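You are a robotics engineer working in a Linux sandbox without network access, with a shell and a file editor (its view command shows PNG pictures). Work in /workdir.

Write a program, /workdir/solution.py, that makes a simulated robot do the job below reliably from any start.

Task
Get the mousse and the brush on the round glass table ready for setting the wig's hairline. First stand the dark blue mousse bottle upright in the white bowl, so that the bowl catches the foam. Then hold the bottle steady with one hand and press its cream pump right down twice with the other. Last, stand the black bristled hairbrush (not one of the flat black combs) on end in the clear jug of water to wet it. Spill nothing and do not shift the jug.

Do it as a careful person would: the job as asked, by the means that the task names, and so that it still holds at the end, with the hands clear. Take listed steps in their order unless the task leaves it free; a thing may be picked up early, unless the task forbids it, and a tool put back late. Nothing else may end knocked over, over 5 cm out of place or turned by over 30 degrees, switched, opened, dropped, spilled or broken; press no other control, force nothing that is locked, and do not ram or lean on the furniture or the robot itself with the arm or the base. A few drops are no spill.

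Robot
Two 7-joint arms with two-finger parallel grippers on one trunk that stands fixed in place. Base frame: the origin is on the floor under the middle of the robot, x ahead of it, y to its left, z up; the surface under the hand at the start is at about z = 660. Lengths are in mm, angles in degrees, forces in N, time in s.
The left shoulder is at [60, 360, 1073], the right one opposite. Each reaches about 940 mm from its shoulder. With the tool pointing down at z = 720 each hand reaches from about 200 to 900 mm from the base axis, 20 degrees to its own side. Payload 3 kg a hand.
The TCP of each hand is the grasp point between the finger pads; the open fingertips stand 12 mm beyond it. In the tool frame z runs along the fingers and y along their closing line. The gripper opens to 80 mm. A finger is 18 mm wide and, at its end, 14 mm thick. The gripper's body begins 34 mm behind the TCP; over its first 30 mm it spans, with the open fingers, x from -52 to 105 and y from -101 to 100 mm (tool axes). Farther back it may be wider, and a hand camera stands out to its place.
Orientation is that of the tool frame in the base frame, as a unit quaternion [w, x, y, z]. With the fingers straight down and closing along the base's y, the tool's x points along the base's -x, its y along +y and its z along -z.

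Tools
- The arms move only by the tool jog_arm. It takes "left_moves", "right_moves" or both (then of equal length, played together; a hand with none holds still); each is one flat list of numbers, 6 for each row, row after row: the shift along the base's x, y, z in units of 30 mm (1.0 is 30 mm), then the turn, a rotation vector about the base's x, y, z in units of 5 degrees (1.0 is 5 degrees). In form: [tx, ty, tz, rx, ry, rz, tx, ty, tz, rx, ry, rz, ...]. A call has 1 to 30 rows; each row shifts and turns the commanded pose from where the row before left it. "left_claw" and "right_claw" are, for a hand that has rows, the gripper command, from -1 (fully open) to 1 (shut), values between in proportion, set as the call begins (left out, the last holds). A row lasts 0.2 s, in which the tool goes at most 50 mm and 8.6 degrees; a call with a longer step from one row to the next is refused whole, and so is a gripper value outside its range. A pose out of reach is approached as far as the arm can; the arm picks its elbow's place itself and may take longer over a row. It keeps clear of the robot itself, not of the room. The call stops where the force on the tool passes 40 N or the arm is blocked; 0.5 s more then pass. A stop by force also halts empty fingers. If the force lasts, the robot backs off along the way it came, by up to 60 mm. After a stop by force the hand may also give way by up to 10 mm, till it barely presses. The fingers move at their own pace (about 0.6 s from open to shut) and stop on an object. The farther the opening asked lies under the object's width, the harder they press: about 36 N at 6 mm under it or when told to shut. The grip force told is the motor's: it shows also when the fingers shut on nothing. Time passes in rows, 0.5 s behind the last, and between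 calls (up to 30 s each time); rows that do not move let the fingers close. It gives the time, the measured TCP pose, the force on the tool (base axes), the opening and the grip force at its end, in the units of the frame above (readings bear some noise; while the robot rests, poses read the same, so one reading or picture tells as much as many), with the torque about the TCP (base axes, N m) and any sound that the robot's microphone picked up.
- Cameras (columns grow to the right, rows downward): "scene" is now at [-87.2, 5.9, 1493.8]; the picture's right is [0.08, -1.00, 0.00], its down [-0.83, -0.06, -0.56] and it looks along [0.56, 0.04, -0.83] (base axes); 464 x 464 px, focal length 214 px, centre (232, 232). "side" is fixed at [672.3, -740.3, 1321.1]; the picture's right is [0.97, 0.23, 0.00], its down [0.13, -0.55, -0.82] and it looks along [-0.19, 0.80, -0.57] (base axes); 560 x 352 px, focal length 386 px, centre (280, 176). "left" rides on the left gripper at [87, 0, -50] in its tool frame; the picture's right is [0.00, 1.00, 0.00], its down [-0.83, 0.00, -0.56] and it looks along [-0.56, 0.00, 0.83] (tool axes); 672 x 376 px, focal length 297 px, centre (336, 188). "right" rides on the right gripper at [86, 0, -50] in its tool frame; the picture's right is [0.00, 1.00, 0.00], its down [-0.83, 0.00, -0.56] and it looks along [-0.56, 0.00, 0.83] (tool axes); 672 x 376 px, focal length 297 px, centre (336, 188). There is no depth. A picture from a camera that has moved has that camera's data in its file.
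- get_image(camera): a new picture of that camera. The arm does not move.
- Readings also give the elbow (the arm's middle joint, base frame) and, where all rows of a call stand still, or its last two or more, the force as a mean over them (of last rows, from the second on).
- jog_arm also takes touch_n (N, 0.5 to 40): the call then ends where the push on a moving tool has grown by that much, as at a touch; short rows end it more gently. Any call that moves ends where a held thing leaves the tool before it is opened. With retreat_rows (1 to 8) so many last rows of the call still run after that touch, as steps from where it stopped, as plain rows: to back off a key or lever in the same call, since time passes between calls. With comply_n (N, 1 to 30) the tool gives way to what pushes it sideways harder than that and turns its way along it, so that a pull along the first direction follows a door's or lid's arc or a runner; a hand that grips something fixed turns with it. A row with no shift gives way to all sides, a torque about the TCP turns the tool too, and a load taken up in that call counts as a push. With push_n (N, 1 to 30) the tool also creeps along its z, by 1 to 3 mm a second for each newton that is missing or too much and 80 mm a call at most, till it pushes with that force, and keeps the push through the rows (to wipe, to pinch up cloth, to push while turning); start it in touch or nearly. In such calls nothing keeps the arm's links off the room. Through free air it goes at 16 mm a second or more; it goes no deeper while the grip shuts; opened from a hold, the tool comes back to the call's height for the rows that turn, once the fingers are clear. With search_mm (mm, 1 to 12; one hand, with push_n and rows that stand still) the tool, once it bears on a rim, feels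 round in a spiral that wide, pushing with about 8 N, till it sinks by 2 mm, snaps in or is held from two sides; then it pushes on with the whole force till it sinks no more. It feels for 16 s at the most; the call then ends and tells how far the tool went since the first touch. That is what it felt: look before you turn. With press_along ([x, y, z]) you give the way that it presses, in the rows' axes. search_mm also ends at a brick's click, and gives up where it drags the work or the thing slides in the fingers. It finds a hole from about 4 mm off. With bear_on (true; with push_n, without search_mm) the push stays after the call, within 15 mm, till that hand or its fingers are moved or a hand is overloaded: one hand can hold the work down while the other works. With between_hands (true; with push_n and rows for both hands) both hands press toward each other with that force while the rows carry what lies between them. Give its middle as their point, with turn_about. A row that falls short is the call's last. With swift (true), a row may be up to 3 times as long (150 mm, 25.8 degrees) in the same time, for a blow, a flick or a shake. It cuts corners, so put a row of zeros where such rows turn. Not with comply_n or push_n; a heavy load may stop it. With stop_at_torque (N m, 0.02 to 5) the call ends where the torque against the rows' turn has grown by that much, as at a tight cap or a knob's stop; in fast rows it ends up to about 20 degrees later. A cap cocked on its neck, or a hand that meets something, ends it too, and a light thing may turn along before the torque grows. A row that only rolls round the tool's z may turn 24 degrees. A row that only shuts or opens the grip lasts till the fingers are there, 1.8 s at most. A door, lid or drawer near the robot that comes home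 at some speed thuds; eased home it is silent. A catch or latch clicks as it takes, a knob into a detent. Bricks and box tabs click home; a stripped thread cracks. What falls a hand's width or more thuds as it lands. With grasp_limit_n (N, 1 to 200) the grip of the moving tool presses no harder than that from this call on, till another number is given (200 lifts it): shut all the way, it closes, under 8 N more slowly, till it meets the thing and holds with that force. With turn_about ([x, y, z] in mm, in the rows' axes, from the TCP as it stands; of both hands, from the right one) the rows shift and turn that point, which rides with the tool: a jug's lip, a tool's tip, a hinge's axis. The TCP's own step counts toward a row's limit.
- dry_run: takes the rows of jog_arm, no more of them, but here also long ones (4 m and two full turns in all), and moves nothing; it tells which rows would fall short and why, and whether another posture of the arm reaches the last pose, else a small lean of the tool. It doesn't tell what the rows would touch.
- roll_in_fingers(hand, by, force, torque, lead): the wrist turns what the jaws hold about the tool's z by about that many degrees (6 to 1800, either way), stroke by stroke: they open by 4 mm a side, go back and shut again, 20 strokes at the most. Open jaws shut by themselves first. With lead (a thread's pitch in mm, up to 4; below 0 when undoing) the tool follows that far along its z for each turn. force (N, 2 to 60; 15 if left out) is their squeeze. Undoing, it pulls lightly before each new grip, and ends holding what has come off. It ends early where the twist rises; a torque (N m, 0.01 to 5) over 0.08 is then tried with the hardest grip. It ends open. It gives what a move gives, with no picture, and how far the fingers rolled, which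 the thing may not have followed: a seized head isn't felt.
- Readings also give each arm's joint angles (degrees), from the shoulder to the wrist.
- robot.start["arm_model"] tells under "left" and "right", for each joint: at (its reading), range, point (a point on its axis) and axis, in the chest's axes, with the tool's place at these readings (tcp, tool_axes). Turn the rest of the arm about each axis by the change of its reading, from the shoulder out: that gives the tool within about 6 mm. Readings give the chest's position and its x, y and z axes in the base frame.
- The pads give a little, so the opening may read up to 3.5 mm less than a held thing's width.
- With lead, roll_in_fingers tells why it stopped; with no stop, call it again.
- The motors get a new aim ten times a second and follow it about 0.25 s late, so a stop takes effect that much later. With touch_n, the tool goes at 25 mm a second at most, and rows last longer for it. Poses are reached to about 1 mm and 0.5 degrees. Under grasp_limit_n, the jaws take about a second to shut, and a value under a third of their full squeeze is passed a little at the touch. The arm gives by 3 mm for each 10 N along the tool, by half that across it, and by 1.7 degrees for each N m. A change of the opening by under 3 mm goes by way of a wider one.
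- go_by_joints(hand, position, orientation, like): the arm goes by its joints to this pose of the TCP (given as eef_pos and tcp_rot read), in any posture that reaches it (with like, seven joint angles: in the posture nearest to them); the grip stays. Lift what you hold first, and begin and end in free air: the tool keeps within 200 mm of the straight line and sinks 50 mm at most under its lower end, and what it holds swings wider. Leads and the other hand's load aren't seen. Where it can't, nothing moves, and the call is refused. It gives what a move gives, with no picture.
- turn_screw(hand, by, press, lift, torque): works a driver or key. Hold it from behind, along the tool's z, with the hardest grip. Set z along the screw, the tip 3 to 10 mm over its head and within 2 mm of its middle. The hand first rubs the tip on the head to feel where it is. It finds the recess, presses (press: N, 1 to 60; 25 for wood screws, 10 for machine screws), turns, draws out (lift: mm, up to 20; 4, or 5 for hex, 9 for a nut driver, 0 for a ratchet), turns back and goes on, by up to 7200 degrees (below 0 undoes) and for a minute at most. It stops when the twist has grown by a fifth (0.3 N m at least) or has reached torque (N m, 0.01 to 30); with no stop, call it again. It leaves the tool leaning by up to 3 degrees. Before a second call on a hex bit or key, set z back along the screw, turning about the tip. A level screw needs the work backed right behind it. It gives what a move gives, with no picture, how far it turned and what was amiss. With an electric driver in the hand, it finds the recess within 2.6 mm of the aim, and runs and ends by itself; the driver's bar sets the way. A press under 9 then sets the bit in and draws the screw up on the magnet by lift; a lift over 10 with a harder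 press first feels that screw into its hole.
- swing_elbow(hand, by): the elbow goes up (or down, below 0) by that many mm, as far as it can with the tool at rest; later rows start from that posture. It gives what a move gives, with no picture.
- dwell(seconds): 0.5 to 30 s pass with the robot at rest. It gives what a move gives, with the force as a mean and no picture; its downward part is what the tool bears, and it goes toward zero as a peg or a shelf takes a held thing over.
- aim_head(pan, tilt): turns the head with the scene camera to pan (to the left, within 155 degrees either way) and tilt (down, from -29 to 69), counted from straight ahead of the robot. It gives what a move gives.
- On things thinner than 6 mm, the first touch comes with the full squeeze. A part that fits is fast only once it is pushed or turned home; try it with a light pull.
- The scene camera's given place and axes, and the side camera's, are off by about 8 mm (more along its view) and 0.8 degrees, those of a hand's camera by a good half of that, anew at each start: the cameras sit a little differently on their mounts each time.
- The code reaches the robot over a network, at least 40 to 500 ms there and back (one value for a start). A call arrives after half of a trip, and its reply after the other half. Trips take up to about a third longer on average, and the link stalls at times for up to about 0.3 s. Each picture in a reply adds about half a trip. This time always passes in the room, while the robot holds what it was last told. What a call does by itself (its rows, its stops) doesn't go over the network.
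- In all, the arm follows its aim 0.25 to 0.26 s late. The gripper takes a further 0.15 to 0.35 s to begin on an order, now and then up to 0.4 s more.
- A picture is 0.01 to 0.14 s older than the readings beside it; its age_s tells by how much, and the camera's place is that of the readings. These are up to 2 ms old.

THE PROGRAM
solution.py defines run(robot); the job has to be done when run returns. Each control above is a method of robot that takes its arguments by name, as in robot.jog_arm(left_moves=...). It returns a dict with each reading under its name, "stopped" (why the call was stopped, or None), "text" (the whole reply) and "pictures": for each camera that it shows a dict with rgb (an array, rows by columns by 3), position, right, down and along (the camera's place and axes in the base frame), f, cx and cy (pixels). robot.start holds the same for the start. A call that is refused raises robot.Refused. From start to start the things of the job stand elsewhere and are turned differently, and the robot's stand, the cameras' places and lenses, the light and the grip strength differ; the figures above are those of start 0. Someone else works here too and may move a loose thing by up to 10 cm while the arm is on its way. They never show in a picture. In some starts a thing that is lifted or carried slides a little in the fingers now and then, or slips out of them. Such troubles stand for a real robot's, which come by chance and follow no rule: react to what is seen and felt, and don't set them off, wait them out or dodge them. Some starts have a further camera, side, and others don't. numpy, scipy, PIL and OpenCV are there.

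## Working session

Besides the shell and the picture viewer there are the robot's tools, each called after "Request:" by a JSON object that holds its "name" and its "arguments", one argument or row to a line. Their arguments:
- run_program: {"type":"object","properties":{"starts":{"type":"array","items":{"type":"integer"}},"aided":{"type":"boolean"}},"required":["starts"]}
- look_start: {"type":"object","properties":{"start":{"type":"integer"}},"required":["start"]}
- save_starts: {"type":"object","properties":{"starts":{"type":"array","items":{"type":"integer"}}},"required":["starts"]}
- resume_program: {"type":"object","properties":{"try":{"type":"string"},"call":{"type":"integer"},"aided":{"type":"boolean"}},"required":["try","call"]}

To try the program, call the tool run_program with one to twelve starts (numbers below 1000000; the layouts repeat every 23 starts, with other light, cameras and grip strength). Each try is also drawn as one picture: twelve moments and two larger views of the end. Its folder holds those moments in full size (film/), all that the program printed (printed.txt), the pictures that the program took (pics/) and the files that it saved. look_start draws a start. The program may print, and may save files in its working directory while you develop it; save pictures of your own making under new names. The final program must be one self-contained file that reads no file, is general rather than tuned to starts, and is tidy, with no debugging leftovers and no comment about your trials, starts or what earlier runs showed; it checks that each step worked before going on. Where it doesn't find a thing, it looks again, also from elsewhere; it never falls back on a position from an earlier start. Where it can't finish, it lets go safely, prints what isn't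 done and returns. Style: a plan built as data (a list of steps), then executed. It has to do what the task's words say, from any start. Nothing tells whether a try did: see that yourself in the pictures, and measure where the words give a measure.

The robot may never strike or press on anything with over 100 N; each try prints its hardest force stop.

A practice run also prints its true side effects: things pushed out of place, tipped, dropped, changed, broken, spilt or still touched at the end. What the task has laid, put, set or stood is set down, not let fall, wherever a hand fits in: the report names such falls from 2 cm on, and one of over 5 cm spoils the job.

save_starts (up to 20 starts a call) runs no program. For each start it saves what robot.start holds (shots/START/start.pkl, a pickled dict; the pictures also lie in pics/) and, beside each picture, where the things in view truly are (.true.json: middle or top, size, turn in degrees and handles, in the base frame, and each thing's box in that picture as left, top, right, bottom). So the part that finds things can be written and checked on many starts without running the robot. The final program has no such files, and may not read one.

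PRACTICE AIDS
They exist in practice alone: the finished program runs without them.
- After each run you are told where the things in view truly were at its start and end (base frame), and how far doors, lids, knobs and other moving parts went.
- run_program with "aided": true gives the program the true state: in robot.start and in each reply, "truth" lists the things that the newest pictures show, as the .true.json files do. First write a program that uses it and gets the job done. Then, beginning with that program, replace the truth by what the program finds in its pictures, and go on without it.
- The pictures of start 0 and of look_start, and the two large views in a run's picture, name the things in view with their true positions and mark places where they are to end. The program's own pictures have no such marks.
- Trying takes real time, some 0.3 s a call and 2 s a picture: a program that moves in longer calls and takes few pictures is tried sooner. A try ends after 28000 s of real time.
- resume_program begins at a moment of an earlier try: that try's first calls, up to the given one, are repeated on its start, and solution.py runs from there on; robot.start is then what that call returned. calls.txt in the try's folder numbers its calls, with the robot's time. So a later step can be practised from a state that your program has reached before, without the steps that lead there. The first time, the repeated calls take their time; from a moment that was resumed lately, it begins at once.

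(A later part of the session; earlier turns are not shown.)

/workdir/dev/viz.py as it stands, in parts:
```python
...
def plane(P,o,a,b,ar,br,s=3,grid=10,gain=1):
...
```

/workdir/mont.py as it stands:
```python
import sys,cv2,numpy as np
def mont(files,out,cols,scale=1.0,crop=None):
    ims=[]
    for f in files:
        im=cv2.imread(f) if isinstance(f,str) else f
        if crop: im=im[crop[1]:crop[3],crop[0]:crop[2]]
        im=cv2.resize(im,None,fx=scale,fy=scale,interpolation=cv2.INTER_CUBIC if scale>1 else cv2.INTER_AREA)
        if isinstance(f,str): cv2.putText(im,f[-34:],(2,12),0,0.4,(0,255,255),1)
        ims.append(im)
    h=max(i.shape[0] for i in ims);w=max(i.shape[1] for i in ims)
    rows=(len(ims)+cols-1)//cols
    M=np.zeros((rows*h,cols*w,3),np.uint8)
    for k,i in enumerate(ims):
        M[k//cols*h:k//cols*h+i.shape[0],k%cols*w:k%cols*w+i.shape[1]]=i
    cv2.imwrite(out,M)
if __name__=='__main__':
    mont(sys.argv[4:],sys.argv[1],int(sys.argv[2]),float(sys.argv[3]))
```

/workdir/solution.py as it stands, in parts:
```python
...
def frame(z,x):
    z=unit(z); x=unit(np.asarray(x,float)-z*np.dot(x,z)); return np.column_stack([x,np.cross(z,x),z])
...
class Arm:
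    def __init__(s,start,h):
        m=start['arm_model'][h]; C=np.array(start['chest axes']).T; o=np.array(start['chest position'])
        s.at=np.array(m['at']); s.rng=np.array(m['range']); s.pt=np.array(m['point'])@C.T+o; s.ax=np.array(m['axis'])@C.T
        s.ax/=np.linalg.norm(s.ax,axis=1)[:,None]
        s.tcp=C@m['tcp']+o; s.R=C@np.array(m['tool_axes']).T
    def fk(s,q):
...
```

```bash
cd /workdir; cat > dev/p0_head.py <<'E'
"""Stand the mousse in the bowl, pump it twice, and stand the brush in the water jug.

Lengths are in mm, angles in degrees, forces in N. A pose is a 4 x 4 matrix in the base frame.
A thing's own frame has its origin at the end it stands on, with z along its length.
"""
from dataclasses import dataclass
from itertools import product

import cv2
import numpy as np
from scipy.optimize import least_squares
from scipy.spatial.transform import Rotation

HANDS = ("left", "right")
OTHER = {"left": "right", "right": "left"}
X, Y, UP = np.eye(3)
TABLE_Z = 660.0
TRAVEL_Z = TABLE_Z + 330.0


class Setback(Exception):
    """A step did not work out; it may be tried again after a new look."""


# ---------------------------------------------------------------- geometry

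def unit(v):
    return v / np.maximum(np.linalg.norm(v, axis=-1, keepdims=True), 1e-9)


def heading(angle):
    angle = np.radians(angle)
    return np.stack([np.cos(angle), np.sin(angle), np.zeros_like(angle)], -1)


def pose(position=(0, 0, 0), rotation=np.eye(3)):
    position = np.asarray(position, float)
    out = np.zeros(np.broadcast_shapes(position.shape[:-1], rotation.shape[:-2]) + (4, 4))
    out[..., :3, :3], out[..., :3, 3], out[..., 3, 3] = rotation, position, 1
    return out


def turn(axis, angle):
    return pose(rotation=Rotation.from_rotvec(np.multiply.outer(angle, axis), degrees=True).as_matrix())


def aimed(z, x):
    """The rotation with this z axis whose x axis lies nearest to x."""
    z = unit(np.asarray(z, float))
    y = unit(np.cross(z, x))
    return np.stack(np.broadcast_arrays(np.cross(y, z), y, z), -1)


def place(poses):
    return poses[..., :3, 3]


def shifted(poses, by):
    return pose(by) @ poses


def raised_to(poses, z):
    return shifted(poses, np.multiply.outer(np.maximum(z - poses[..., 2, 3], 0), UP))


def backed(poses, by):
    return poses @ pose((0, 0, -by))


def carry(poses, points):
    """Points of a pose's own frame, in the base frame."""
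    return points @ np.swapaxes(poses[..., :3, :3], -1, -2) + poses[..., None, :3, 3]


def between(a, b):
    """The shift and the rotation vector that lead from pose a to pose b."""
    spin = Rotation.from_matrix(b[..., :3, :3] @ np.swapaxes(a[..., :3, :3], -1, -2))
    return place(b) - place(a), spin.as_rotvec(degrees=True)


def stepped(a, shift, spin):
    return pose(place(a) + shift, Rotation.from_rotvec(spin, degrees=True).as_matrix() @ a[..., :3, :3])


def apart(a, b):
    """Level distance between the origins of two poses."""
    return np.linalg.norm((place(a) - place(b))[..., :2], axis=-1)


def angle_between(u, v):
    return np.degrees(np.arccos(np.clip((unit(u) * unit(v)).sum(-1), -1, 1)))


def grid(*axes):
    return np.stack(np.meshgrid(*axes, indexing="ij"), -1).reshape(-1, len(axes)).astype(float)


E
cat > dev/p1_motion.py <<'E'
# ---------------------------------------------------------------- arms and path planning

# Bodies are sets of balls (x, y, z, radius); these are in the tool frame.
HAND_BALLS = np.array([(0, y, z, 25) for y in (-80, -53, -27, 0, 27, 53, 80) for z in (-56, -82)]
                      + [(-36, 0, -60, 22), (92, 0, -62, 22), (58, 0, -85, 12), (0, 0, -135, 46),
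                         (0, -72, -128, 30), (0, 72, -120, 24), (0, 0, -190, 50), (0, 0, -245, 50)], float)
FINGERTIP = 12.0
CAMERA_IN_TOOL = pose((87, 0, -50), aimed((-0.562, 0, 0.827), Y))
POSTURES = np.array([[0, 20, 0, 130, 0, 40, 0], [-30, 40, 20, 130, 90, 70, 0], [30, 40, -20, 130, -90, 70, 0],
                     [0, 20, 0, 130, 0, 10, -160], [-30, 40, 20, 130, 70, 50, -140],
                     [30, 40, -20, 130, -70, 50, -140], [40, 30, 0, 120, 0, 40, 80]], float)


def finger_balls(opening):
    return np.array([(0, side * (opening / 2 + out), z, 11) for side in (-1, 1) for out, z in ((7, 2), (14, -20))])


def camera_pose(eye, target, picture_down):
    """The tool pose that puts the hand's camera at eye, looking at target."""
    along = unit(np.asarray(target, float) - eye)
    return pose(eye, aimed(along, np.cross(picture_down, along))) @ np.linalg.inv(CAMERA_IN_TOOL)


class Arm:
    """Kinematics of one arm, for many postures at once."""

    def __init__(self, start, hand):
        model = start["arm_model"][hand]
        chest = pose(start["chest position"], np.array(start["chest axes"]).T)
        self.hand = hand
        self.zero = np.array(model["at"])
        self.low, self.high = np.array(model["range"]).T
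        self.points = carry(chest, np.array(model["point"]))
        self.axes = unit(np.array(model["axis"]) @ chest[:3, :3].T)
        self.tool = chest @ pose(model["tcp"], np.array(model["tool_axes"]).T)

    def forward(self, joints):
        """Tool poses, and a point on and the direction of each joint's axis."""
        rotation, offset = np.tile(np.eye(3), (len(joints), 1, 1)), 0
        points, axes = [], []
        for point, axis, angle in zip(self.points, self.axes, np.radians(joints - self.zero).T):
            points.append(rotation @ point + offset)
            axes.append(rotation @ axis)
            cross, angle = np.cross(np.eye(3), axis), angle[:, None, None]
            rotation = rotation @ (np.eye(3) + np.sin(angle) * cross + (1 - np.cos(angle)) * (cross @ cross))
            offset = points[-1] - rotation @ point
        return pose(offset, rotation) @ self.tool, np.stack(points, 1), np.stack(axes, 1)

    def solve(self, goals, joints, rounds):
        """Postures near the given ones for the goals, whether they reach them, and their agility."""
        middle, half = (self.high + self.low) / 2, (self.high - self.low) / 2
        for left in range(rounds, 0, -1):
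            tools, points, axes = self.forward(joints)
            shift, spin = between(tools, goals)
            error = np.hstack([shift / 300, np.radians(spin)])
            rates = np.concatenate([np.cross(axes, place(tools)[:, None] - points) / 300, axes], 2)
            jacobian = rates.transpose(0, 2, 1)
            off = (joints - middle) / half
            ease = -(0.01 * off + 0.15 * off ** 7)[..., None] * (left > 2)
            square = jacobian @ rates
            step = (ease + rates @ np.linalg.solve(square + 1e-3 * np.eye(6), error[..., None] - jacobian @ ease))
            step = step[..., 0] / np.maximum(1, np.abs(step).max(1) / 0.35)
            joints = np.clip(joints + np.degrees(step), self.low, self.high)
        return joints, np.abs(error).max(1) < 0.01, np.sqrt(np.abs(np.linalg.eigvalsh(square)[:, 0]))

    def balls(self, joints):
        """Centres and radii of the balls that cover the hand and the arm."""
        tools, points, axes = self.forward(joints)
        shoulder, elbow, wrist = points[:, 0], points[:, 3], points[:, 4]
        links = [(wrist, 58), (wrist + 70 * axes[:, 5], 52), (wrist - 70 * axes[:, 5], 52)]
        links += [(wrist + part * (elbow - wrist), 75) for part in (0.25, 0.5, 0.75, 1)]
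        links += [(elbow + part * (shoulder - elbow), 75) for part in (0.3, 0.6)]
        centres = np.concatenate([carry(tools, HAND_BALLS[:, :3]), np.stack([c for c, _ in links], 1)], 1)
        return centres, np.r_[HAND_BALLS[:, 3], [radius for _, radius in links]]


def post_gap(points, centre, radius, top):
    """Distance of points from an upright cylinder."""
    out = np.linalg.norm(points[..., :2] - centre[:2], axis=-1) - radius
    return corner_gap(out, points[..., 2] - top)


def corner_gap(out, above):
    return np.hypot(np.maximum(out, 0), np.maximum(above, 0)) + np.minimum(np.maximum(out, above), 0)


@dataclass
class Room:
    """What an arm has to keep clear of, besides the table."""
    posts: dict
    far_edge: float
    other_arm: tuple

    def gaps(self, centres, radii, ignore=()):
        """For each set of balls, its distance from each obstacle."""
        x, z = centres[..., 0], centres[..., 2]
        others, other_radii = self.other_arm
        squares = (centres ** 2).sum(-1)[..., None] - 2 * centres @ others.T + (others ** 2).sum(-1)
        gaps = [corner_gap(x - 155, z - 745),
                corner_gap(self.far_edge - x, z - TABLE_Z - 105),
                corner_gap(self.far_edge + 70 - x, z - TABLE_Z - 380),
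                (np.sqrt(np.abs(squares)) - other_radii).min(-1)]
        gaps += [post_gap(centres, *post) + 1000 * (name in ignore) for name, post in self.posts.items()]
        return np.stack([(gap - radii).min(-1) for gap in gaps], -1)


@dataclass
class Route:
    hand: str
    poses: np.ndarray
    joints: np.ndarray
    cost: float


class Routes:
    """Candidate paths of one arm, grown leg by leg; those that collide or are out of reach drop out."""

    def __init__(self, arm, room, first, postures=POSTURES, opening=80):
        self.arm, self.room, self.fingers = arm, room, finger_balls(opening)
        self.option = np.repeat(np.arange(len(first)), len(postures))
        joints, reached, agility = arm.solve(first[self.option], np.tile(postures, (len(first), 1)), 40)
        self.poses, self.joints = first[self.option, None], joints[:, None]
        self.worries = self.worry(first[self.option], joints, reached, agility, self.fingers, ())
        self.extra = np.zeros(len(joints))
        self.select(np.unique(np.c_[self.option, np.round(joints[:, 4:] / 60), reached], axis=0, return_index=True)[1])
        self.prune()

    @property
    def last(self):
        return self.poses[:, -1]

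    @property
    def costs(self):
        return self.worries.sum(1) + self.extra

    def worry(self, tools, joints, reached, agility, load, ignore):
        centres, radii = self.arm.balls(joints)
        over_table = (centres[..., 2] - radii).min(1) - TABLE_Z
        low = np.concatenate([centres[:, :-3], carry(tools, load[..., :3])], 1)
        low_radii = np.r_[radii[:-3], load.reshape(-1, *load.shape[-2:])[0, :, 3]]
        gaps = np.c_[self.room.gaps(low, low_radii, ignore), over_table]
        slack = np.minimum(joints - self.arm.low, self.arm.high - joints).min(1)
        ease = np.c_[gaps / 40, slack / 25, agility / 0.25, (centres[:, -3, 2] - 950) / 200]
        return 10 * np.clip(1 - ease, 0, None) ** 2 + np.where((ease < 0.1) | ~reached[:, None], np.inf, 0)

    def select(self, rows):
        for name in ("option", "poses", "joints", "worries", "extra"):
            setattr(self, name, getattr(self, name)[rows])

    def prune(self, most=None):
        order = np.argsort(self.costs)[:most]
        self.select(order[np.isfinite(self.costs[order])])

    def branch(self, count):
        """Give each route so many copies, and tell for each route which copy it is."""
        self.select(np.repeat(np.arange(len(self.option)), count))
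        return np.arange(len(self.option)) % count

    def extend(self, goals, load=None, ignore=()):
        if not len(goals):
            return
        shift, spin = between(self.last, goals)
        steps = int(max(np.linalg.norm(shift, axis=1).max() / 40, np.linalg.norm(spin, axis=1).max() / 12)) + 1
        joints = self.joints[:, -1]
        for part in np.arange(1, steps + 1) / steps:
            tools = stepped(self.last, part * shift, part * spin)
            joints, reached, agility = self.arm.solve(tools, joints, 4)
            worries = self.worry(tools, joints, reached, agility, self.fingers if load is None else load, ignore)
            self.worries = np.maximum(self.worries, worries)
        self.extra = self.extra + np.abs(joints - self.joints[:, -1]).max(1) / 150
        self.poses = np.concatenate([self.poses, goals[:, None]], 1)
        self.joints = np.concatenate([self.joints, joints[:, None]], 1)
        self.prune()

    def best(self, count=1):
        self.prune(count)
        return [Route(self.arm.hand, *row) for row in zip(self.poses, self.joints, self.costs)]


def cheapest(routes, purpose):
    if not routes:
        raise Setback(f"there is no clear way to {purpose}")
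    return min(routes, key=lambda route: route.cost)


class Body:
    """The robot's hands, moved by poses."""

    def __init__(self, robot):
        self.robot, self.state = robot, robot.start
        self.arms = {hand: Arm(robot.start, hand) for hand in HANDS}
        self.aim = {hand: self.tool(hand) for hand in HANDS}

    def tool(self, hand):
        quaternion = np.roll(self.state[f"{hand}_tcp_rot"], -1)
        return pose(self.state[f"{hand}_eef_pos"], Rotation.from_quat(quaternion).as_matrix())

    def joints(self, hand):
        return np.array(self.state[f"{hand}_joint angles"])

    def balls(self, hand, joints=None):
        centres, radii = self.arms[hand].balls((self.joints(hand) if joints is None else joints)[None])
        return centres[0], radii

    def opening(self, hand):
        return self.state[f"{hand}_opening"]

    def upward_force(self, hand):
        return self.state[f"{hand}_ft_force"][2]

    def glide(self, goals, pace=40.0, spin_pace=7.5, **options):
        """Move hands straight to their goals by pace mm a row; tell why it stopped early, if it did."""
        ways = {hand: between(self.aim[hand], goal) for hand, goal in goals.items()}
        rows = int(max(max(np.linalg.norm(shift) / pace, np.linalg.norm(spin) / spin_pace)
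                       for shift, spin in ways.values())) + 1
        for done in range(0, rows, 30):
            moves = {f"{hand}_moves": (np.r_[shift / 30, spin / 5] / rows).tolist() * min(30, rows - done)
                     for hand, (shift, spin) in ways.items()}
            self.state = self.robot.jog_arm(**moves, **options)
            if self.state["stopped"]:
                break
        stopped = self.state["stopped"]
        for hand, goal in goals.items():
            shift, spin = between(self.tool(hand), goal)
            if not stopped and (np.linalg.norm(shift) > 14 or np.linalg.norm(spin) > 5):
                stopped = f"the {hand} hand fell short of its goal"
        self.aim.update({hand: self.tool(hand) for hand in goals} if stopped else goals)
        return stopped

    def move(self, hand, goal, **options):
        stopped = self.glide({hand: goal}, **options)
        if stopped:
            raise Setback(stopped)

    def feel(self, hand, goal, force):
        """Creep toward the goal and tell whether something was touched on the way."""
        return bool(self.glide({hand: goal}, pace=2.0, touch_n=force))

    def grip(self, hand, opening, **options):
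        claw = {f"{hand}_moves": [0.0] * 6, f"{hand}_claw": float(np.clip(1 - opening / 40, -1, 1))}
        self.state = self.robot.jog_arm(**claw, **options)

    def weigh(self, hand):
        self.state = self.robot.dwell(seconds=1.0)
        return -self.upward_force(hand)

    def rise(self, hand):
        """Go up to the travel height, drawing in toward the shoulder if the reach runs out."""
        for inward in (0, 70, 70):
            if self.aim[hand][2, 3] < TRAVEL_Z - 15:
                toward = unit((self.arms[hand].points[0] - place(self.aim[hand])) * (1, 1, 0))
                self.glide({hand: shifted(raised_to(self.aim[hand], TRAVEL_Z), inward * toward)})

    def swing(self, hand, goal, joints, splits=3):
        """Change to a pose and posture high above the things, in several hops if one is too wide."""
        quaternion = np.roll(Rotation.from_matrix(goal[:3, :3]).as_quat(), 1)
        try:
            self.state = self.robot.go_by_joints(hand=hand, position=place(goal).tolist(),
                                                 orientation=quaternion.tolist(), like=joints.tolist())
        except self.robot.Refused as refusal:
            if not splits:
                raise Setback(str(refusal)) from refusal
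            arm, halfway = self.arms[hand], (self.joints(hand) + joints)[None] / 2
            via = raised_to(arm.forward(halfway)[0], TRAVEL_Z)
            self.swing(hand, via[0], arm.solve(via, halfway, 10)[0][0], splits - 1)
            self.swing(hand, goal, joints, splits - 1)
        self.aim[hand] = self.tool(hand) if self.state["stopped"] else goal
        if self.state["stopped"]:
            raise Setback(self.state["stopped"])

    def enter(self, route):
        """Bring an empty hand to the first pose of a route."""
        self.rise(route.hand)
        self.swing(route.hand, route.poses[0], route.joints[0])


E
cat > dev/debug.py <<'E'


import pickle, time
class Logged:
    def __init__(s, robot):
        s._r = robot; s.start = robot.start; s.Refused = robot.Refused; s.truth = {}; s.n = 0; s.k = 0; s.tag = ''; s.last = robot.start
        s.f = open('log.txt', 'w'); s._up(robot.start)
        pickle.dump({k: v for k, v in robot.start.items() if k != 'pictures'}, open('start.pkl', 'wb'))
    def _up(s, o):
        for x in o.get('truth') or []:
            s.truth[x['name']] = x
        if 'left_eef_pos' in o: s.last = o
    def note(s, *a):
        print(*a, file=s.f, flush=True)
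    def __getattr__(s, name):
        fn = getattr(s._r, name)
        def call(**kw):
            try: o = fn(**kw)
            except s.Refused as e:
                s.note('REFUSED', name, str(e)[:200]); raise
            s._up(o); s.k += 1
            if name == 'get_image':
                c = kw['camera']; P = dict(o['pictures'][c]); P['png'] = cv2.imencode('.png', P.pop('rgb'))[1]
                pickle.dump(dict(P, cam=c, truth=dict(s.truth), state={k: v for k, v in s.last.items() if k not in ('pictures', 'truth', 'text')}), open(f'p{s.n:02d}_{c}_{s.tag}.pkl', 'wb'))
                s.note(s.k, 'pic', s.n, c, s.tag); s.n += 1
            else:
                for h in HANDS:
                    if h + '_moves' in kw or kw.get('hand') == h or name == 'dwell':
                        s.note(s.k, name[:5], h[0], o['t'], o[h + '_eef_pos'], 'F', o[h + '_ft_force'], 'op', o[h + '_opening'], o[h + '_gripper_force'], 'q', [int(x) for x in o[h + '_joint angles']], ('like', [int(x) for x in kw['like']]) if 'like' in kw else '', (o['stopped'] or '')[:110], [l for l in o['text'].split('\n') if 'sound' in l or 'hear' in l or 'short' in l] or '')
            return o
        return call
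_run = run
def run(robot):
    global LOG
    np.set_printoptions(suppress=True, precision=1, linewidth=200)
    LOG = Logged(robot)
    _run(LOG)
E
cat > dev/t_survey.py <<'E'
SURVEY = [{"left": ((380, 200, 1090), (430, 150, 660), X), "right": ((380, -130, 1090), (430, -80, 660), X)},
          {"left": ((570, 260, 1080), (720, 230, 660), X), "right": ((570, -120, 1080), (700, -60, 660), X)},
          {"left": ((400, 560, 1100), (580, 120, 700), UP), "right": ((400, -500, 1100), (580, -20, 700), UP)}]
def run(robot):
    b=Body(robot)
    for c in HANDS+('scene',): robot.get_image(camera=c)
    robot.tag='survey'
    for s in SURVEY:
        st=b.glide({h:camera_pose(np.array(e,float),t,d) for h,(e,t,d) in s.items()})
        if st: print(st)
        for c in HANDS: robot.get_image(camera=c)
E
cat dev/p0_head.py dev/p1_motion.py dev/t_survey.py dev/debug.py > solution.py; df -h . | tail -1
```

```text
/dev/vda        252G  1.7G   80G   2% /
```

Request:
{"name": "run_program", "arguments": {
  "starts": [0,4,8],
  "aided": true
}}

```text
start 0: the program ran to its end; ended at 11 s after 12 calls; force stops 0; side effects: none; picture: runs/008_start0/film.png
truly, at the start (base frame, mm): foam mousse bottle middle [529.0, 98.0, 733.0], turned -161.0 degrees; tint bowl top [291.0, 139.0, 664.0], turned 50.0 degrees; foam mousse pump middle [529.0, 99.0, 821.0], slid to -0.0 (shut 0.0, open 13.0); vent brush middle [599.0, -151.0, 671.0], turned -67.0 degrees; water jug middle [787.0, 161.0, 717.0], turned 39.0 degrees; yellow stick wax middle [727.0, -177.0, 760.0], slid to 8.0 (shut 0.0, open 8.0); yellow hair wax stick middle [727.0, -177.0, 718.0], turned 68.0 degrees; yellow wax stick twist base middle [727.0, -177.0, 666.0], turned to 540.0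 degrees (shut 0.0, open 540.0); wide-tooth comb middle [540.0, 443.0, 663.0], turned -180.0 degrees; hair lock middle [976.0, 200.0, 873.0]; hair lock middle [984.0, 224.0, 873.0]; hair lock middle [978.0, 175.0, 873.0]; hair lock middle [1002.0, 244.0, 871.0]; hair lock middle [991.0, 152.0, 872.0]; hair lock middle [1027.0, 258.0, 874.0]
truly, at the end (base frame, mm): foam mousse bottle middle [529.0, 98.0, 733.0], turned -161.0 degrees; tint bowl top [291.0, 139.0, 664.0], turned 50.0 degrees; foam mousse pump middle [529.0, 99.0, 821.0], slid to -0.0 (shut 0.0, open 13.0); vent brush middle [599.0, -151.0, 671.0], turned -67.0 degrees; water jug middle [787.0, 161.0, 717.0], turned 39.0 degrees; wide-tooth comb middle [540.0, 443.0, 663.0], turned -180.0 degrees
truly, parts that move: foam mousse pump slides from 0 (shut) to 13 (open) mm: -0 at the start, -0 to -0 on the way, -0 at the end; yellow stick wax slides from 0 (shut) to 8 (open) mm: 8 at the start, 8 to 8 on the way, 8 at the end; yellow wax stick twist base turns from 0 (shut) to 540 (open) degrees: 540 at the start, 540 to 540 on the way, 540 at the end

start 4: the program ran to its end; ended at 8 s after 12 calls; force stops 0; side effects: none; picture: runs/008_start4/film.png
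truly, at the start (base frame, mm): foam mousse bottle middle [740.0, 66.0, 733.0], turned 139.0 degrees; tint bowl top [405.0, -13.0, 664.0], turned 69.0 degrees; foam mousse pump middle [741.0, 67.0, 821.0], slid to -0.0 (shut 0.0, open 13.0); vent brush middle [687.0, -122.0, 671.0], turned 148.0 degrees; water jug middle [776.0, 344.0, 717.0], turned 3.0 degrees; yellow stick wax middle [777.0, -128.0, 760.0], slid to 8.0 (shut 0.0, open 8.0); yellow hair wax stick middle [777.0, -128.0, 718.0], turned 68.0 degrees; tint bowl middle [405.0, -13.0, 689.0], turned 69.0 degrees; yellow wax stick twist base middle [777.0, -128.0, 666.0], turned to 540.0 degrees (shut 0.0, open 540.0)
truly, at the end (base frame, mm): foam mousse bottle middle [740.0, 66.0, 733.0], turned 139.0 degrees; tint bowl top [405.0, -13.0, 664.0], turned 69.0 degrees; foam mousse pump middle [741.0, 67.0, 821.0], slid to -0.0 (shut 0.0, open 13.0); vent brush middle [687.0, -122.0, 671.0], turned 148.0 degrees; water jug middle [776.0, 344.0, 717.0], turned 3.0 degrees; wide-tooth comb middle [590.0, 493.0, 663.0], turned 180.0 degrees
truly, parts that move: foam mousse pump slides from 0 (shut) to 13 (open) mm: -0 at the start, -0 to -0 on the way, -0 at the end; yellow stick wax slides from 0 (shut) to 8 (open) mm: 8 at the start, 8 to 8 on the way, 8 at the end; yellow wax stick twist base turns from 0 (shut) to 540 (open) degrees: 540 at the start, 540 to 540 on the way, 540 at the end

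start 8: the program ran to its end; ended at 10 s after 12 calls; force stops 0; side effects: none; picture: runs/008_start8/film.png
truly, at the start (base frame, mm): foam mousse bottle middle [726.0, 10.0, 733.0], turned 159.0 degrees; tint bowl top [347.0, 1.0, 664.0], turned -124.0 degrees; foam mousse pump middle [726.0, 12.0, 821.0], slid to -0.0 (shut 0.0, open 13.0); vent brush middle [687.0, -122.0, 671.0], turned 148.0 degrees; water jug middle [790.0, 200.0, 717.0], turned -104.0 degrees; yellow stick wax middle [777.0, -127.0, 760.0], slid to 8.0 (shut 0.0, open 8.0); yellow hair wax stick middle [777.0, -127.0, 718.0], turned 68.0 degrees; tint bowl middle [347.0, 1.0, 689.0], turned -124.0 degrees; yellow wax stick twist base middle [777.0, -127.0, 666.0], turned to 540.0 degrees (shut 0.0, open 540.0)
truly, at the end (base frame, mm): foam mousse bottle middle [726.0, 10.0, 733.0], turned 159.0 degrees; tint bowl top [347.0, 1.0, 664.0], turned -124.0 degrees; foam mousse pump middle [726.0, 12.0, 821.0], slid to -0.0 (shut 0.0, open 13.0); vent brush middle [687.0, -122.0, 671.0], turned 148.0 degrees; water jug middle [790.0, 200.0, 717.0], turned -104.0 degrees; wide-tooth comb middle [590.0, 493.0, 663.0], turned -180.0 degrees
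truly, parts that move: foam mousse pump slides from 0 (shut) to 13 (open) mm: -0 at the start, -0 to -0 on the way, -0 at the end; yellow stick wax slides from 0 (shut) to 8 (open) mm: 8 at the start, 8 to 8 on the way, 8 at the end; yellow wax stick twist base turns from 0 (shut) to 540 (open) degrees: 540 at the start, 540 to 540 on the way, 540 at the end
```

```bash
cd /workdir; cat >> dev/viz.py <<'E'
def L(pat):
    P=pickle.load(open(sorted(glob.glob(pat))[0],'rb'))
    if 'png' in P: P['rgb']=cv2.imdecode(P['png'],1)
    return P
def bgr(P): return np.ascontiguousarray(P['rgb'][...,::-1])
E
python3 -c "
import sys;sys.path.insert(0,'dev')
from viz import *
mont([bgr(L(f)) for s in (4,8) for f in sorted(glob.glob(f'runs/008_start{s}/p*survey.pkl'))],'v/a.png',3,.9)
"
cat > dev/ba.py <<'E'
import sys;sys.path.insert(0,'/workdir/dev')
from viz import *
exec(open('dev/p0_head.py').read())
np.set_printoptions(suppress=True,precision=2,linewidth=200)
import time
def cam(P): return pose(P['position'],aimed(P['along'],P['right']))
def ba(Ps,extra=False):
    t0=time.time()
    sift=cv2.SIFT_create(contrastThreshold=0.02); F=[]
    m=np.full((376,672),255,np.uint8); m[255:,:245]=0; m[255:,425:]=0
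    for P in Ps:
        g=cv2.cvtColor(P['rgb'],cv2.COLOR_RGB2GRAY); k,d=sift.detectAndCompute(g,m); F.append((np.array([x.pt for x in k])+.25,d))
    pairs=[]
    for i in range(len(Ps)):
        for j in range(i):
            ms=[a for a,b in cv2.BFMatcher().knnMatch(F[i][1],F[j][1],k=2) if a.distance<.75*b.distance]
            if len(ms)>5: pairs.append((i,j,F[i][0][[a.queryIdx for a in ms]],F[j][0][[a.trainIdx for a in ms]]))
    def res(x):
        C=[];out=[]
        def ray(i,uv):
            P=Ps[i]; e=x[:8] if P['cam']=='left' else x[8:]
            T=cam(P)@pose(e[:3],Rotation.from_rotvec(e[3:6],degrees=True).as_matrix())
            n=(uv-[P['cx'],P['cy']])/(P['f']*(1+e[6]/100)); n=n*(1+e[7]/100*(n**2).sum(1))[:,None]
            return place(T),unit(np.c_[n,np.ones(len(n))])@T[:3,:3].T
        for i,j,a,b in pairs:
            o1,r1=ray(i,a);o2,r2=ray(j,b);t=unit(o2-o1);n1=np.cross(t,r1);n2=np.cross(t,r2)
            out.append(300*(n1*r2).sum(1)/np.sqrt((n1**2).sum(1)+(n2**2).sum(1)))
        return np.concatenate(out)
    sig=np.tile([5,5,7,.5,.5,.5]+([3,3] if extra else [.001,.001]),2)
    x=np.zeros(16)
    for s in (3,1,.4):
        r=least_squares(lambda x:np.r_[res(x),.3*x/sig],x,loss='cauchy',f_scale=s,x_scale=sig);x=r.x
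    e=res(x); cov=np.linalg.inv(r.jac.T@r.jac)*.3**2
    print(len(e),(abs(e)<1).sum(),np.median(abs(e)).round(2),'t%.1f'%(time.time()-t0),x[:8],x[8:],'sd',np.sqrt(np.diag(cov))[:6])
    return x
if __name__=='__main__':
  for s in (0,4,8):
    Ps=[L(f) for f in sorted(glob.glob(f'runs/008_start{s}/p*.pkl')) if 'scene' not in f]
    print([p['f'] for p in Ps[:2]]);ba(Ps);ba(Ps,True)
  Ps=[L(f) for f in sorted(glob.glob(f'runs/00[38]_start0/p*.pkl')) if 'scene' not in f and 'side' not in f]
  ba(Ps);ba(Ps,True)
E
python3 dev/ba.py
```

```text
[297.4, 297.4]
585 93 60.43 t4.1 [-32.22  18.39  -7.65  -0.04   1.4    0.69  -0.     0.  ] [-3.37  9.21 -8.74 -0.38 -0.23 -0.01  0.   -0.  ] sd [1.11 1.15 1.27 0.11 0.1  0.08]
585 585 0.02 t22.8 [       0.          0.   -4581667.14       -0.01       -0.01        0.     717713.37        0.  ] [    -0.01 -41730.28 -45925.77    -42.85     -0.09      0.04 221783.42      0.  ] sd [      5.         5.   3550265.54       0.01       0.01       0.5 ]
[297.4, 297.4]
652 146 14.08 t8.2 [ 66.85  28.97 -18.67   0.63  -2.96  -0.81   0.    -0.  ] [-14.73  -4.82 -10.22  -1.48   0.07  -0.3    0.    -0.  ] sd [1.53 0.65 0.26 0.09 0.12 0.08]
652 110 13.04 t8.3 [-45.74 -41.07 -43.02  -2.03   1.72   2.06  13.43  -3.68] [  70.09  -32.08 -301.4     0.26   -2.93    2.44   56.22    6.37] sd [1.28 1.03 0.28 0.11 0.09 0.08]
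[297.4, 297.4]
598 103 39.47 t4.5 [ -8.78  14.91 -11.01   0.57   0.94   0.54   0.     0.  ] [-29.67  28.97   7.79   1.1    0.61   0.16  -0.    -0.  ] sd [1.6  1.17 1.05 0.07 0.07 0.05]
598 104 33.57 t9.7 [-21.17  -0.21 -40.82   0.05   0.58   0.23   8.17   0.  ] [ -12.28   59.01 -109.91    2.13   -1.09    0.76   11.89   -3.93] sd [1.04 1.32 0.87 0.12 0.07 0.07]/workdir/dev/ba.py:27: RuntimeWarning: invalid value encountered in divide
  out.append(300*(n1*r2).sum(1)/np.sqrt((n1**2).sum(1)+(n2**2).sum(1)))
Traceback (most recent call last):
  File "/workdir/dev/ba.py", line 41, in <module>
    ba(Ps);ba(Ps,True)
    ~~^^^^
  File "/workdir/dev/ba.py", line 32, in ba
    r=least_squares(lambda x:np.r_[res(x),.3*x/sig],x,loss='cauchy',f_scale=s,x_scale=sig);x=r.x
ValueError: Residuals are not finite in the initial point.
```

View /workdir/v/a.png

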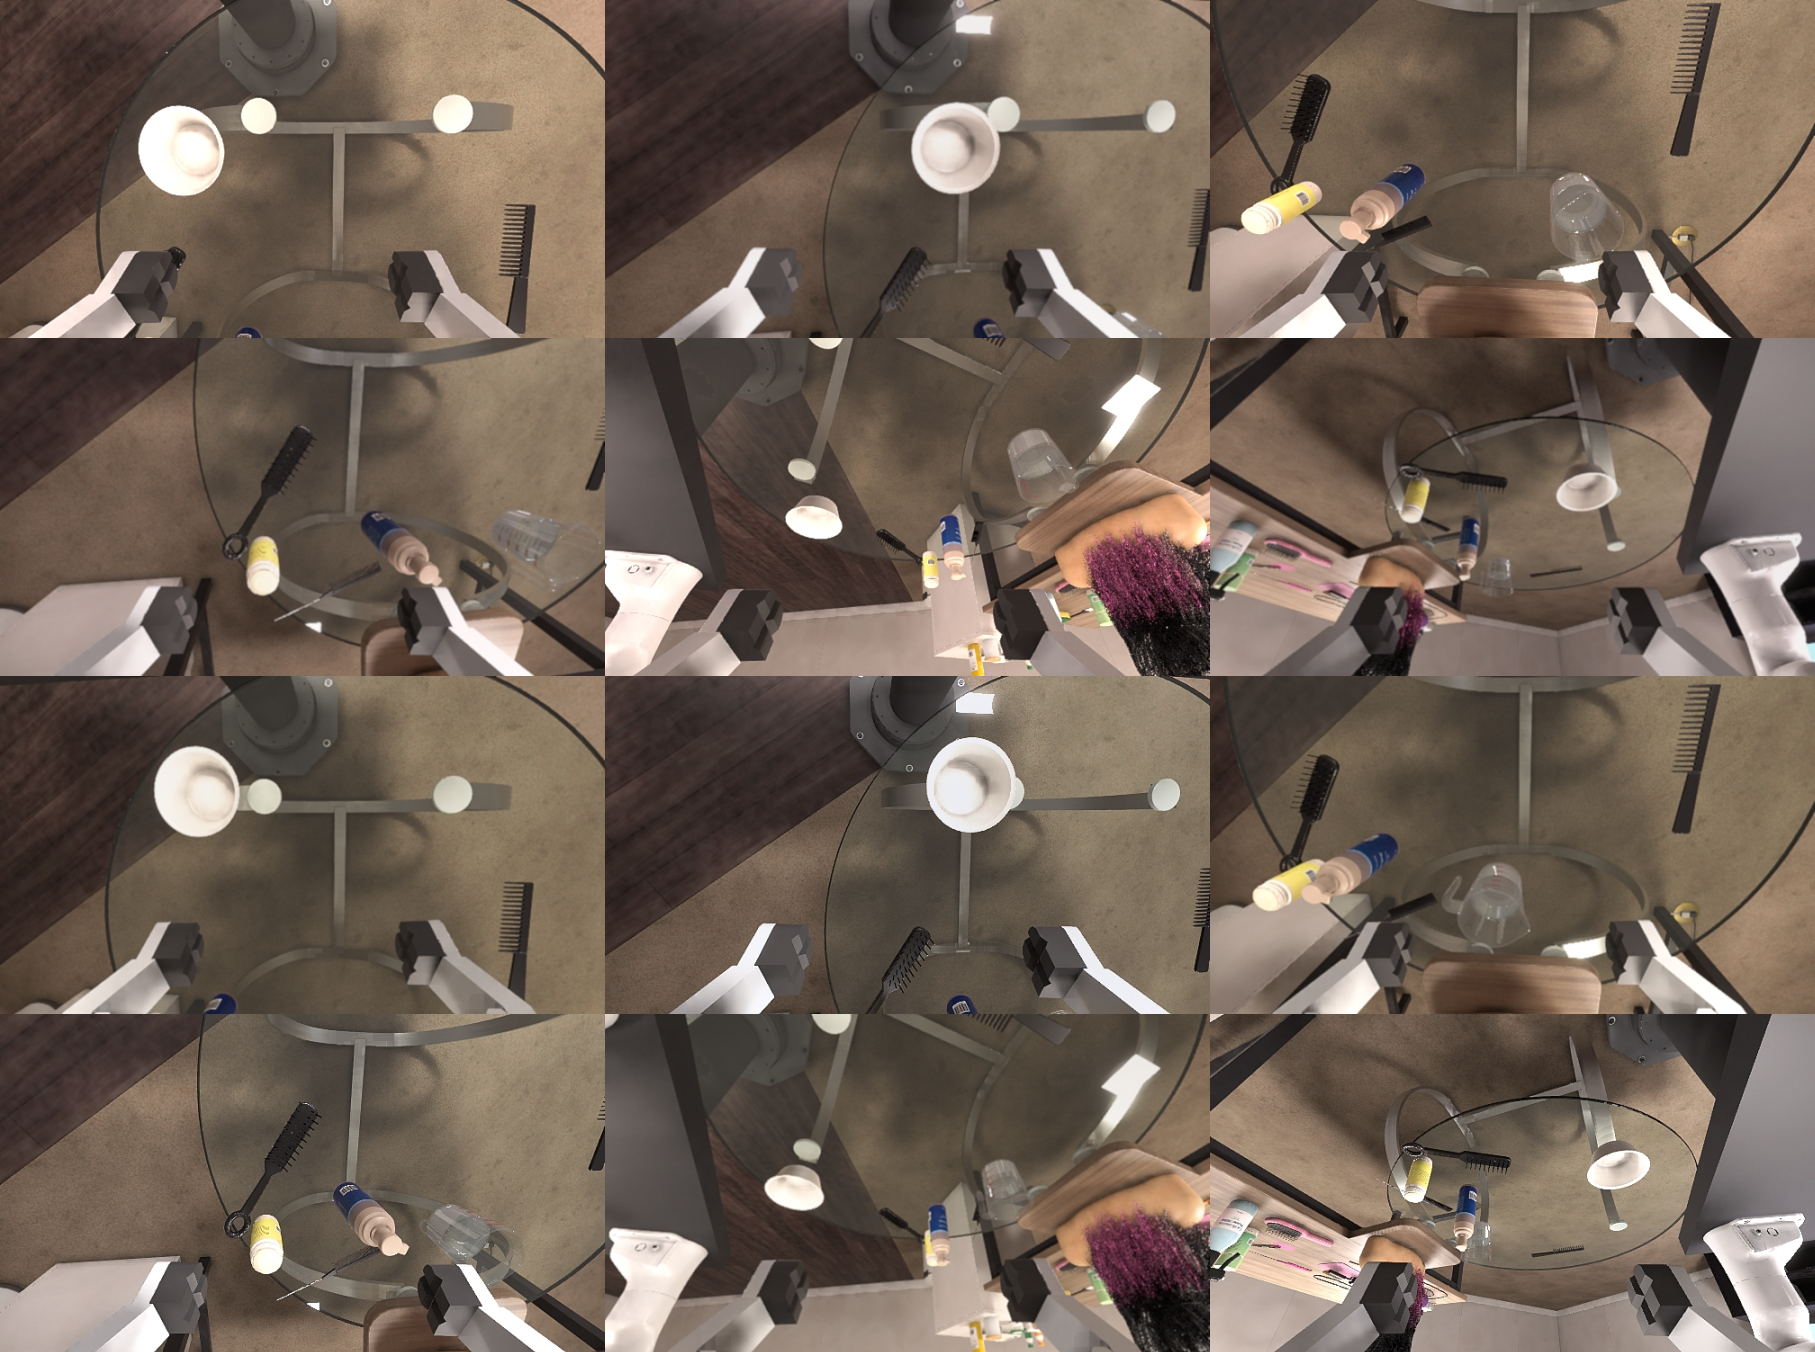

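```bash
cd /workdir; cat > dev/f1.py <<'E'
import sys;sys.path.insert(0,'/workdir/dev')
from viz import *
exec(open('dev/p0_head.py').read())
np.set_printoptions(suppress=True,precision=3,linewidth=200)
ims=[]
for s in range(8):
  st=pickle.load(open(f'shots/{s}/start.pkl','rb'))
  for h in HANDS:
    P=st['pictures'][h];T=pose(st[h+'_eef_pos'],Rotation.from_quat(np.roll(st[h+'_tcp_rot'],-1)).as_matrix())
    C=np.linalg.inv(T)@pose(P['position'],aimed(P['along'],P['right']))
    print(s,h,P['f'],P['cx'],P['cy'],place(C),C[:3,2],C[:3,0],st[h+'_opening'])
    if s<3: ims.append(plane(P,carry(T,np.array([[9,0,0.]]))[0],T[:3,1],T[:3,2],(-75,75),(-35,30),s=6,grid=5))
mont(ims,'v/a.png',2)
E
python3 dev/f1.py
```

```text
0 left 297.4 336.0 188.0 [ 87.2  -0.2 -49.5] [-0.562  0.     0.827] [0.001 1.    0.   ] 80.1
0 right 297.4 336.0 188.0 [ 85.9  -1.4 -50.3] [-0.562  0.     0.827] [0.001 1.    0.   ] 80.2
1 left 297.4 336.0 188.0 [ 87.6   0.4 -48.8] [-0.561  0.001  0.828] [ 0.002  1.    -0.   ] 80.1
1 right 297.4 336.0 188.0 [ 87.7   0.1 -50.3] [-0.562  0.001  0.827] [ 0.002  1.    -0.   ] 79.8
2 left 297.4 336.0 188.0 [ 86.3  -0.4 -50. ] [-0.562  0.     0.827] [0. 1. 0.] 79.9
2 right 297.4 336.0 188.0 [ 84.7  -0.2 -50.1] [-0.562 -0.     0.827] [-0.  1.  0.] 79.8
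3 left 297.4 336.0 188.0 [ 86.5    -0.027 -50.2  ] [-0.563 -0.     0.826] [-0.002  1.    -0.001] 80.0
3 right 297.4 336.0 188.0 [ 84.8  -0.3 -50.4] [-0.563  0.001  0.826] [-0.     1.    -0.001] 80.1
4 left 297.4 336.0 188.0 [ 86.3   0.3 -49.8] [-0.563  0.001  0.827] [ 0.002  1.    -0.   ] 79.8
4 right 297.4 336.0 188.0 [ 87.1  -1.5 -50.3] [-0.563  0.001  0.827] [ 0.002  1.    -0.   ] 80.3
5 left 297.4 336.0 188.0 [ 86.6  -0.3 -49.6] [-0.563  0.002  0.827] [ 0.002  1.    -0.001] 80.2
5 right 297.4 336.0 188.0 [ 85.    0.5 -50.5] [-0.563  0.002  0.827] [ 0.002  1.    -0.001] 80.2
6 left 297.4 336.0 188.0 [ 85.8  -0.2 -49.7] [-0.562  0.002  0.827] [ 0.002  1.    -0.001] 80.1
6 right 297.4 336.0 188.0 [ 86.2   1.8 -50.1] [-0.562  0.001  0.827] [ 0.002  1.    -0.   ] 80.1
7 left 297.4 336.0 188.0 [ 86.8  -0.3 -49.7] [-0.561  0.001  0.828] [0.003 1.    0.001] 80.4
7 right 297.4 336.0 188.0 [ 84.6  -0.6 -50.4] [-0.562  0.     0.827] [0.002 1.    0.001] 80.2
```

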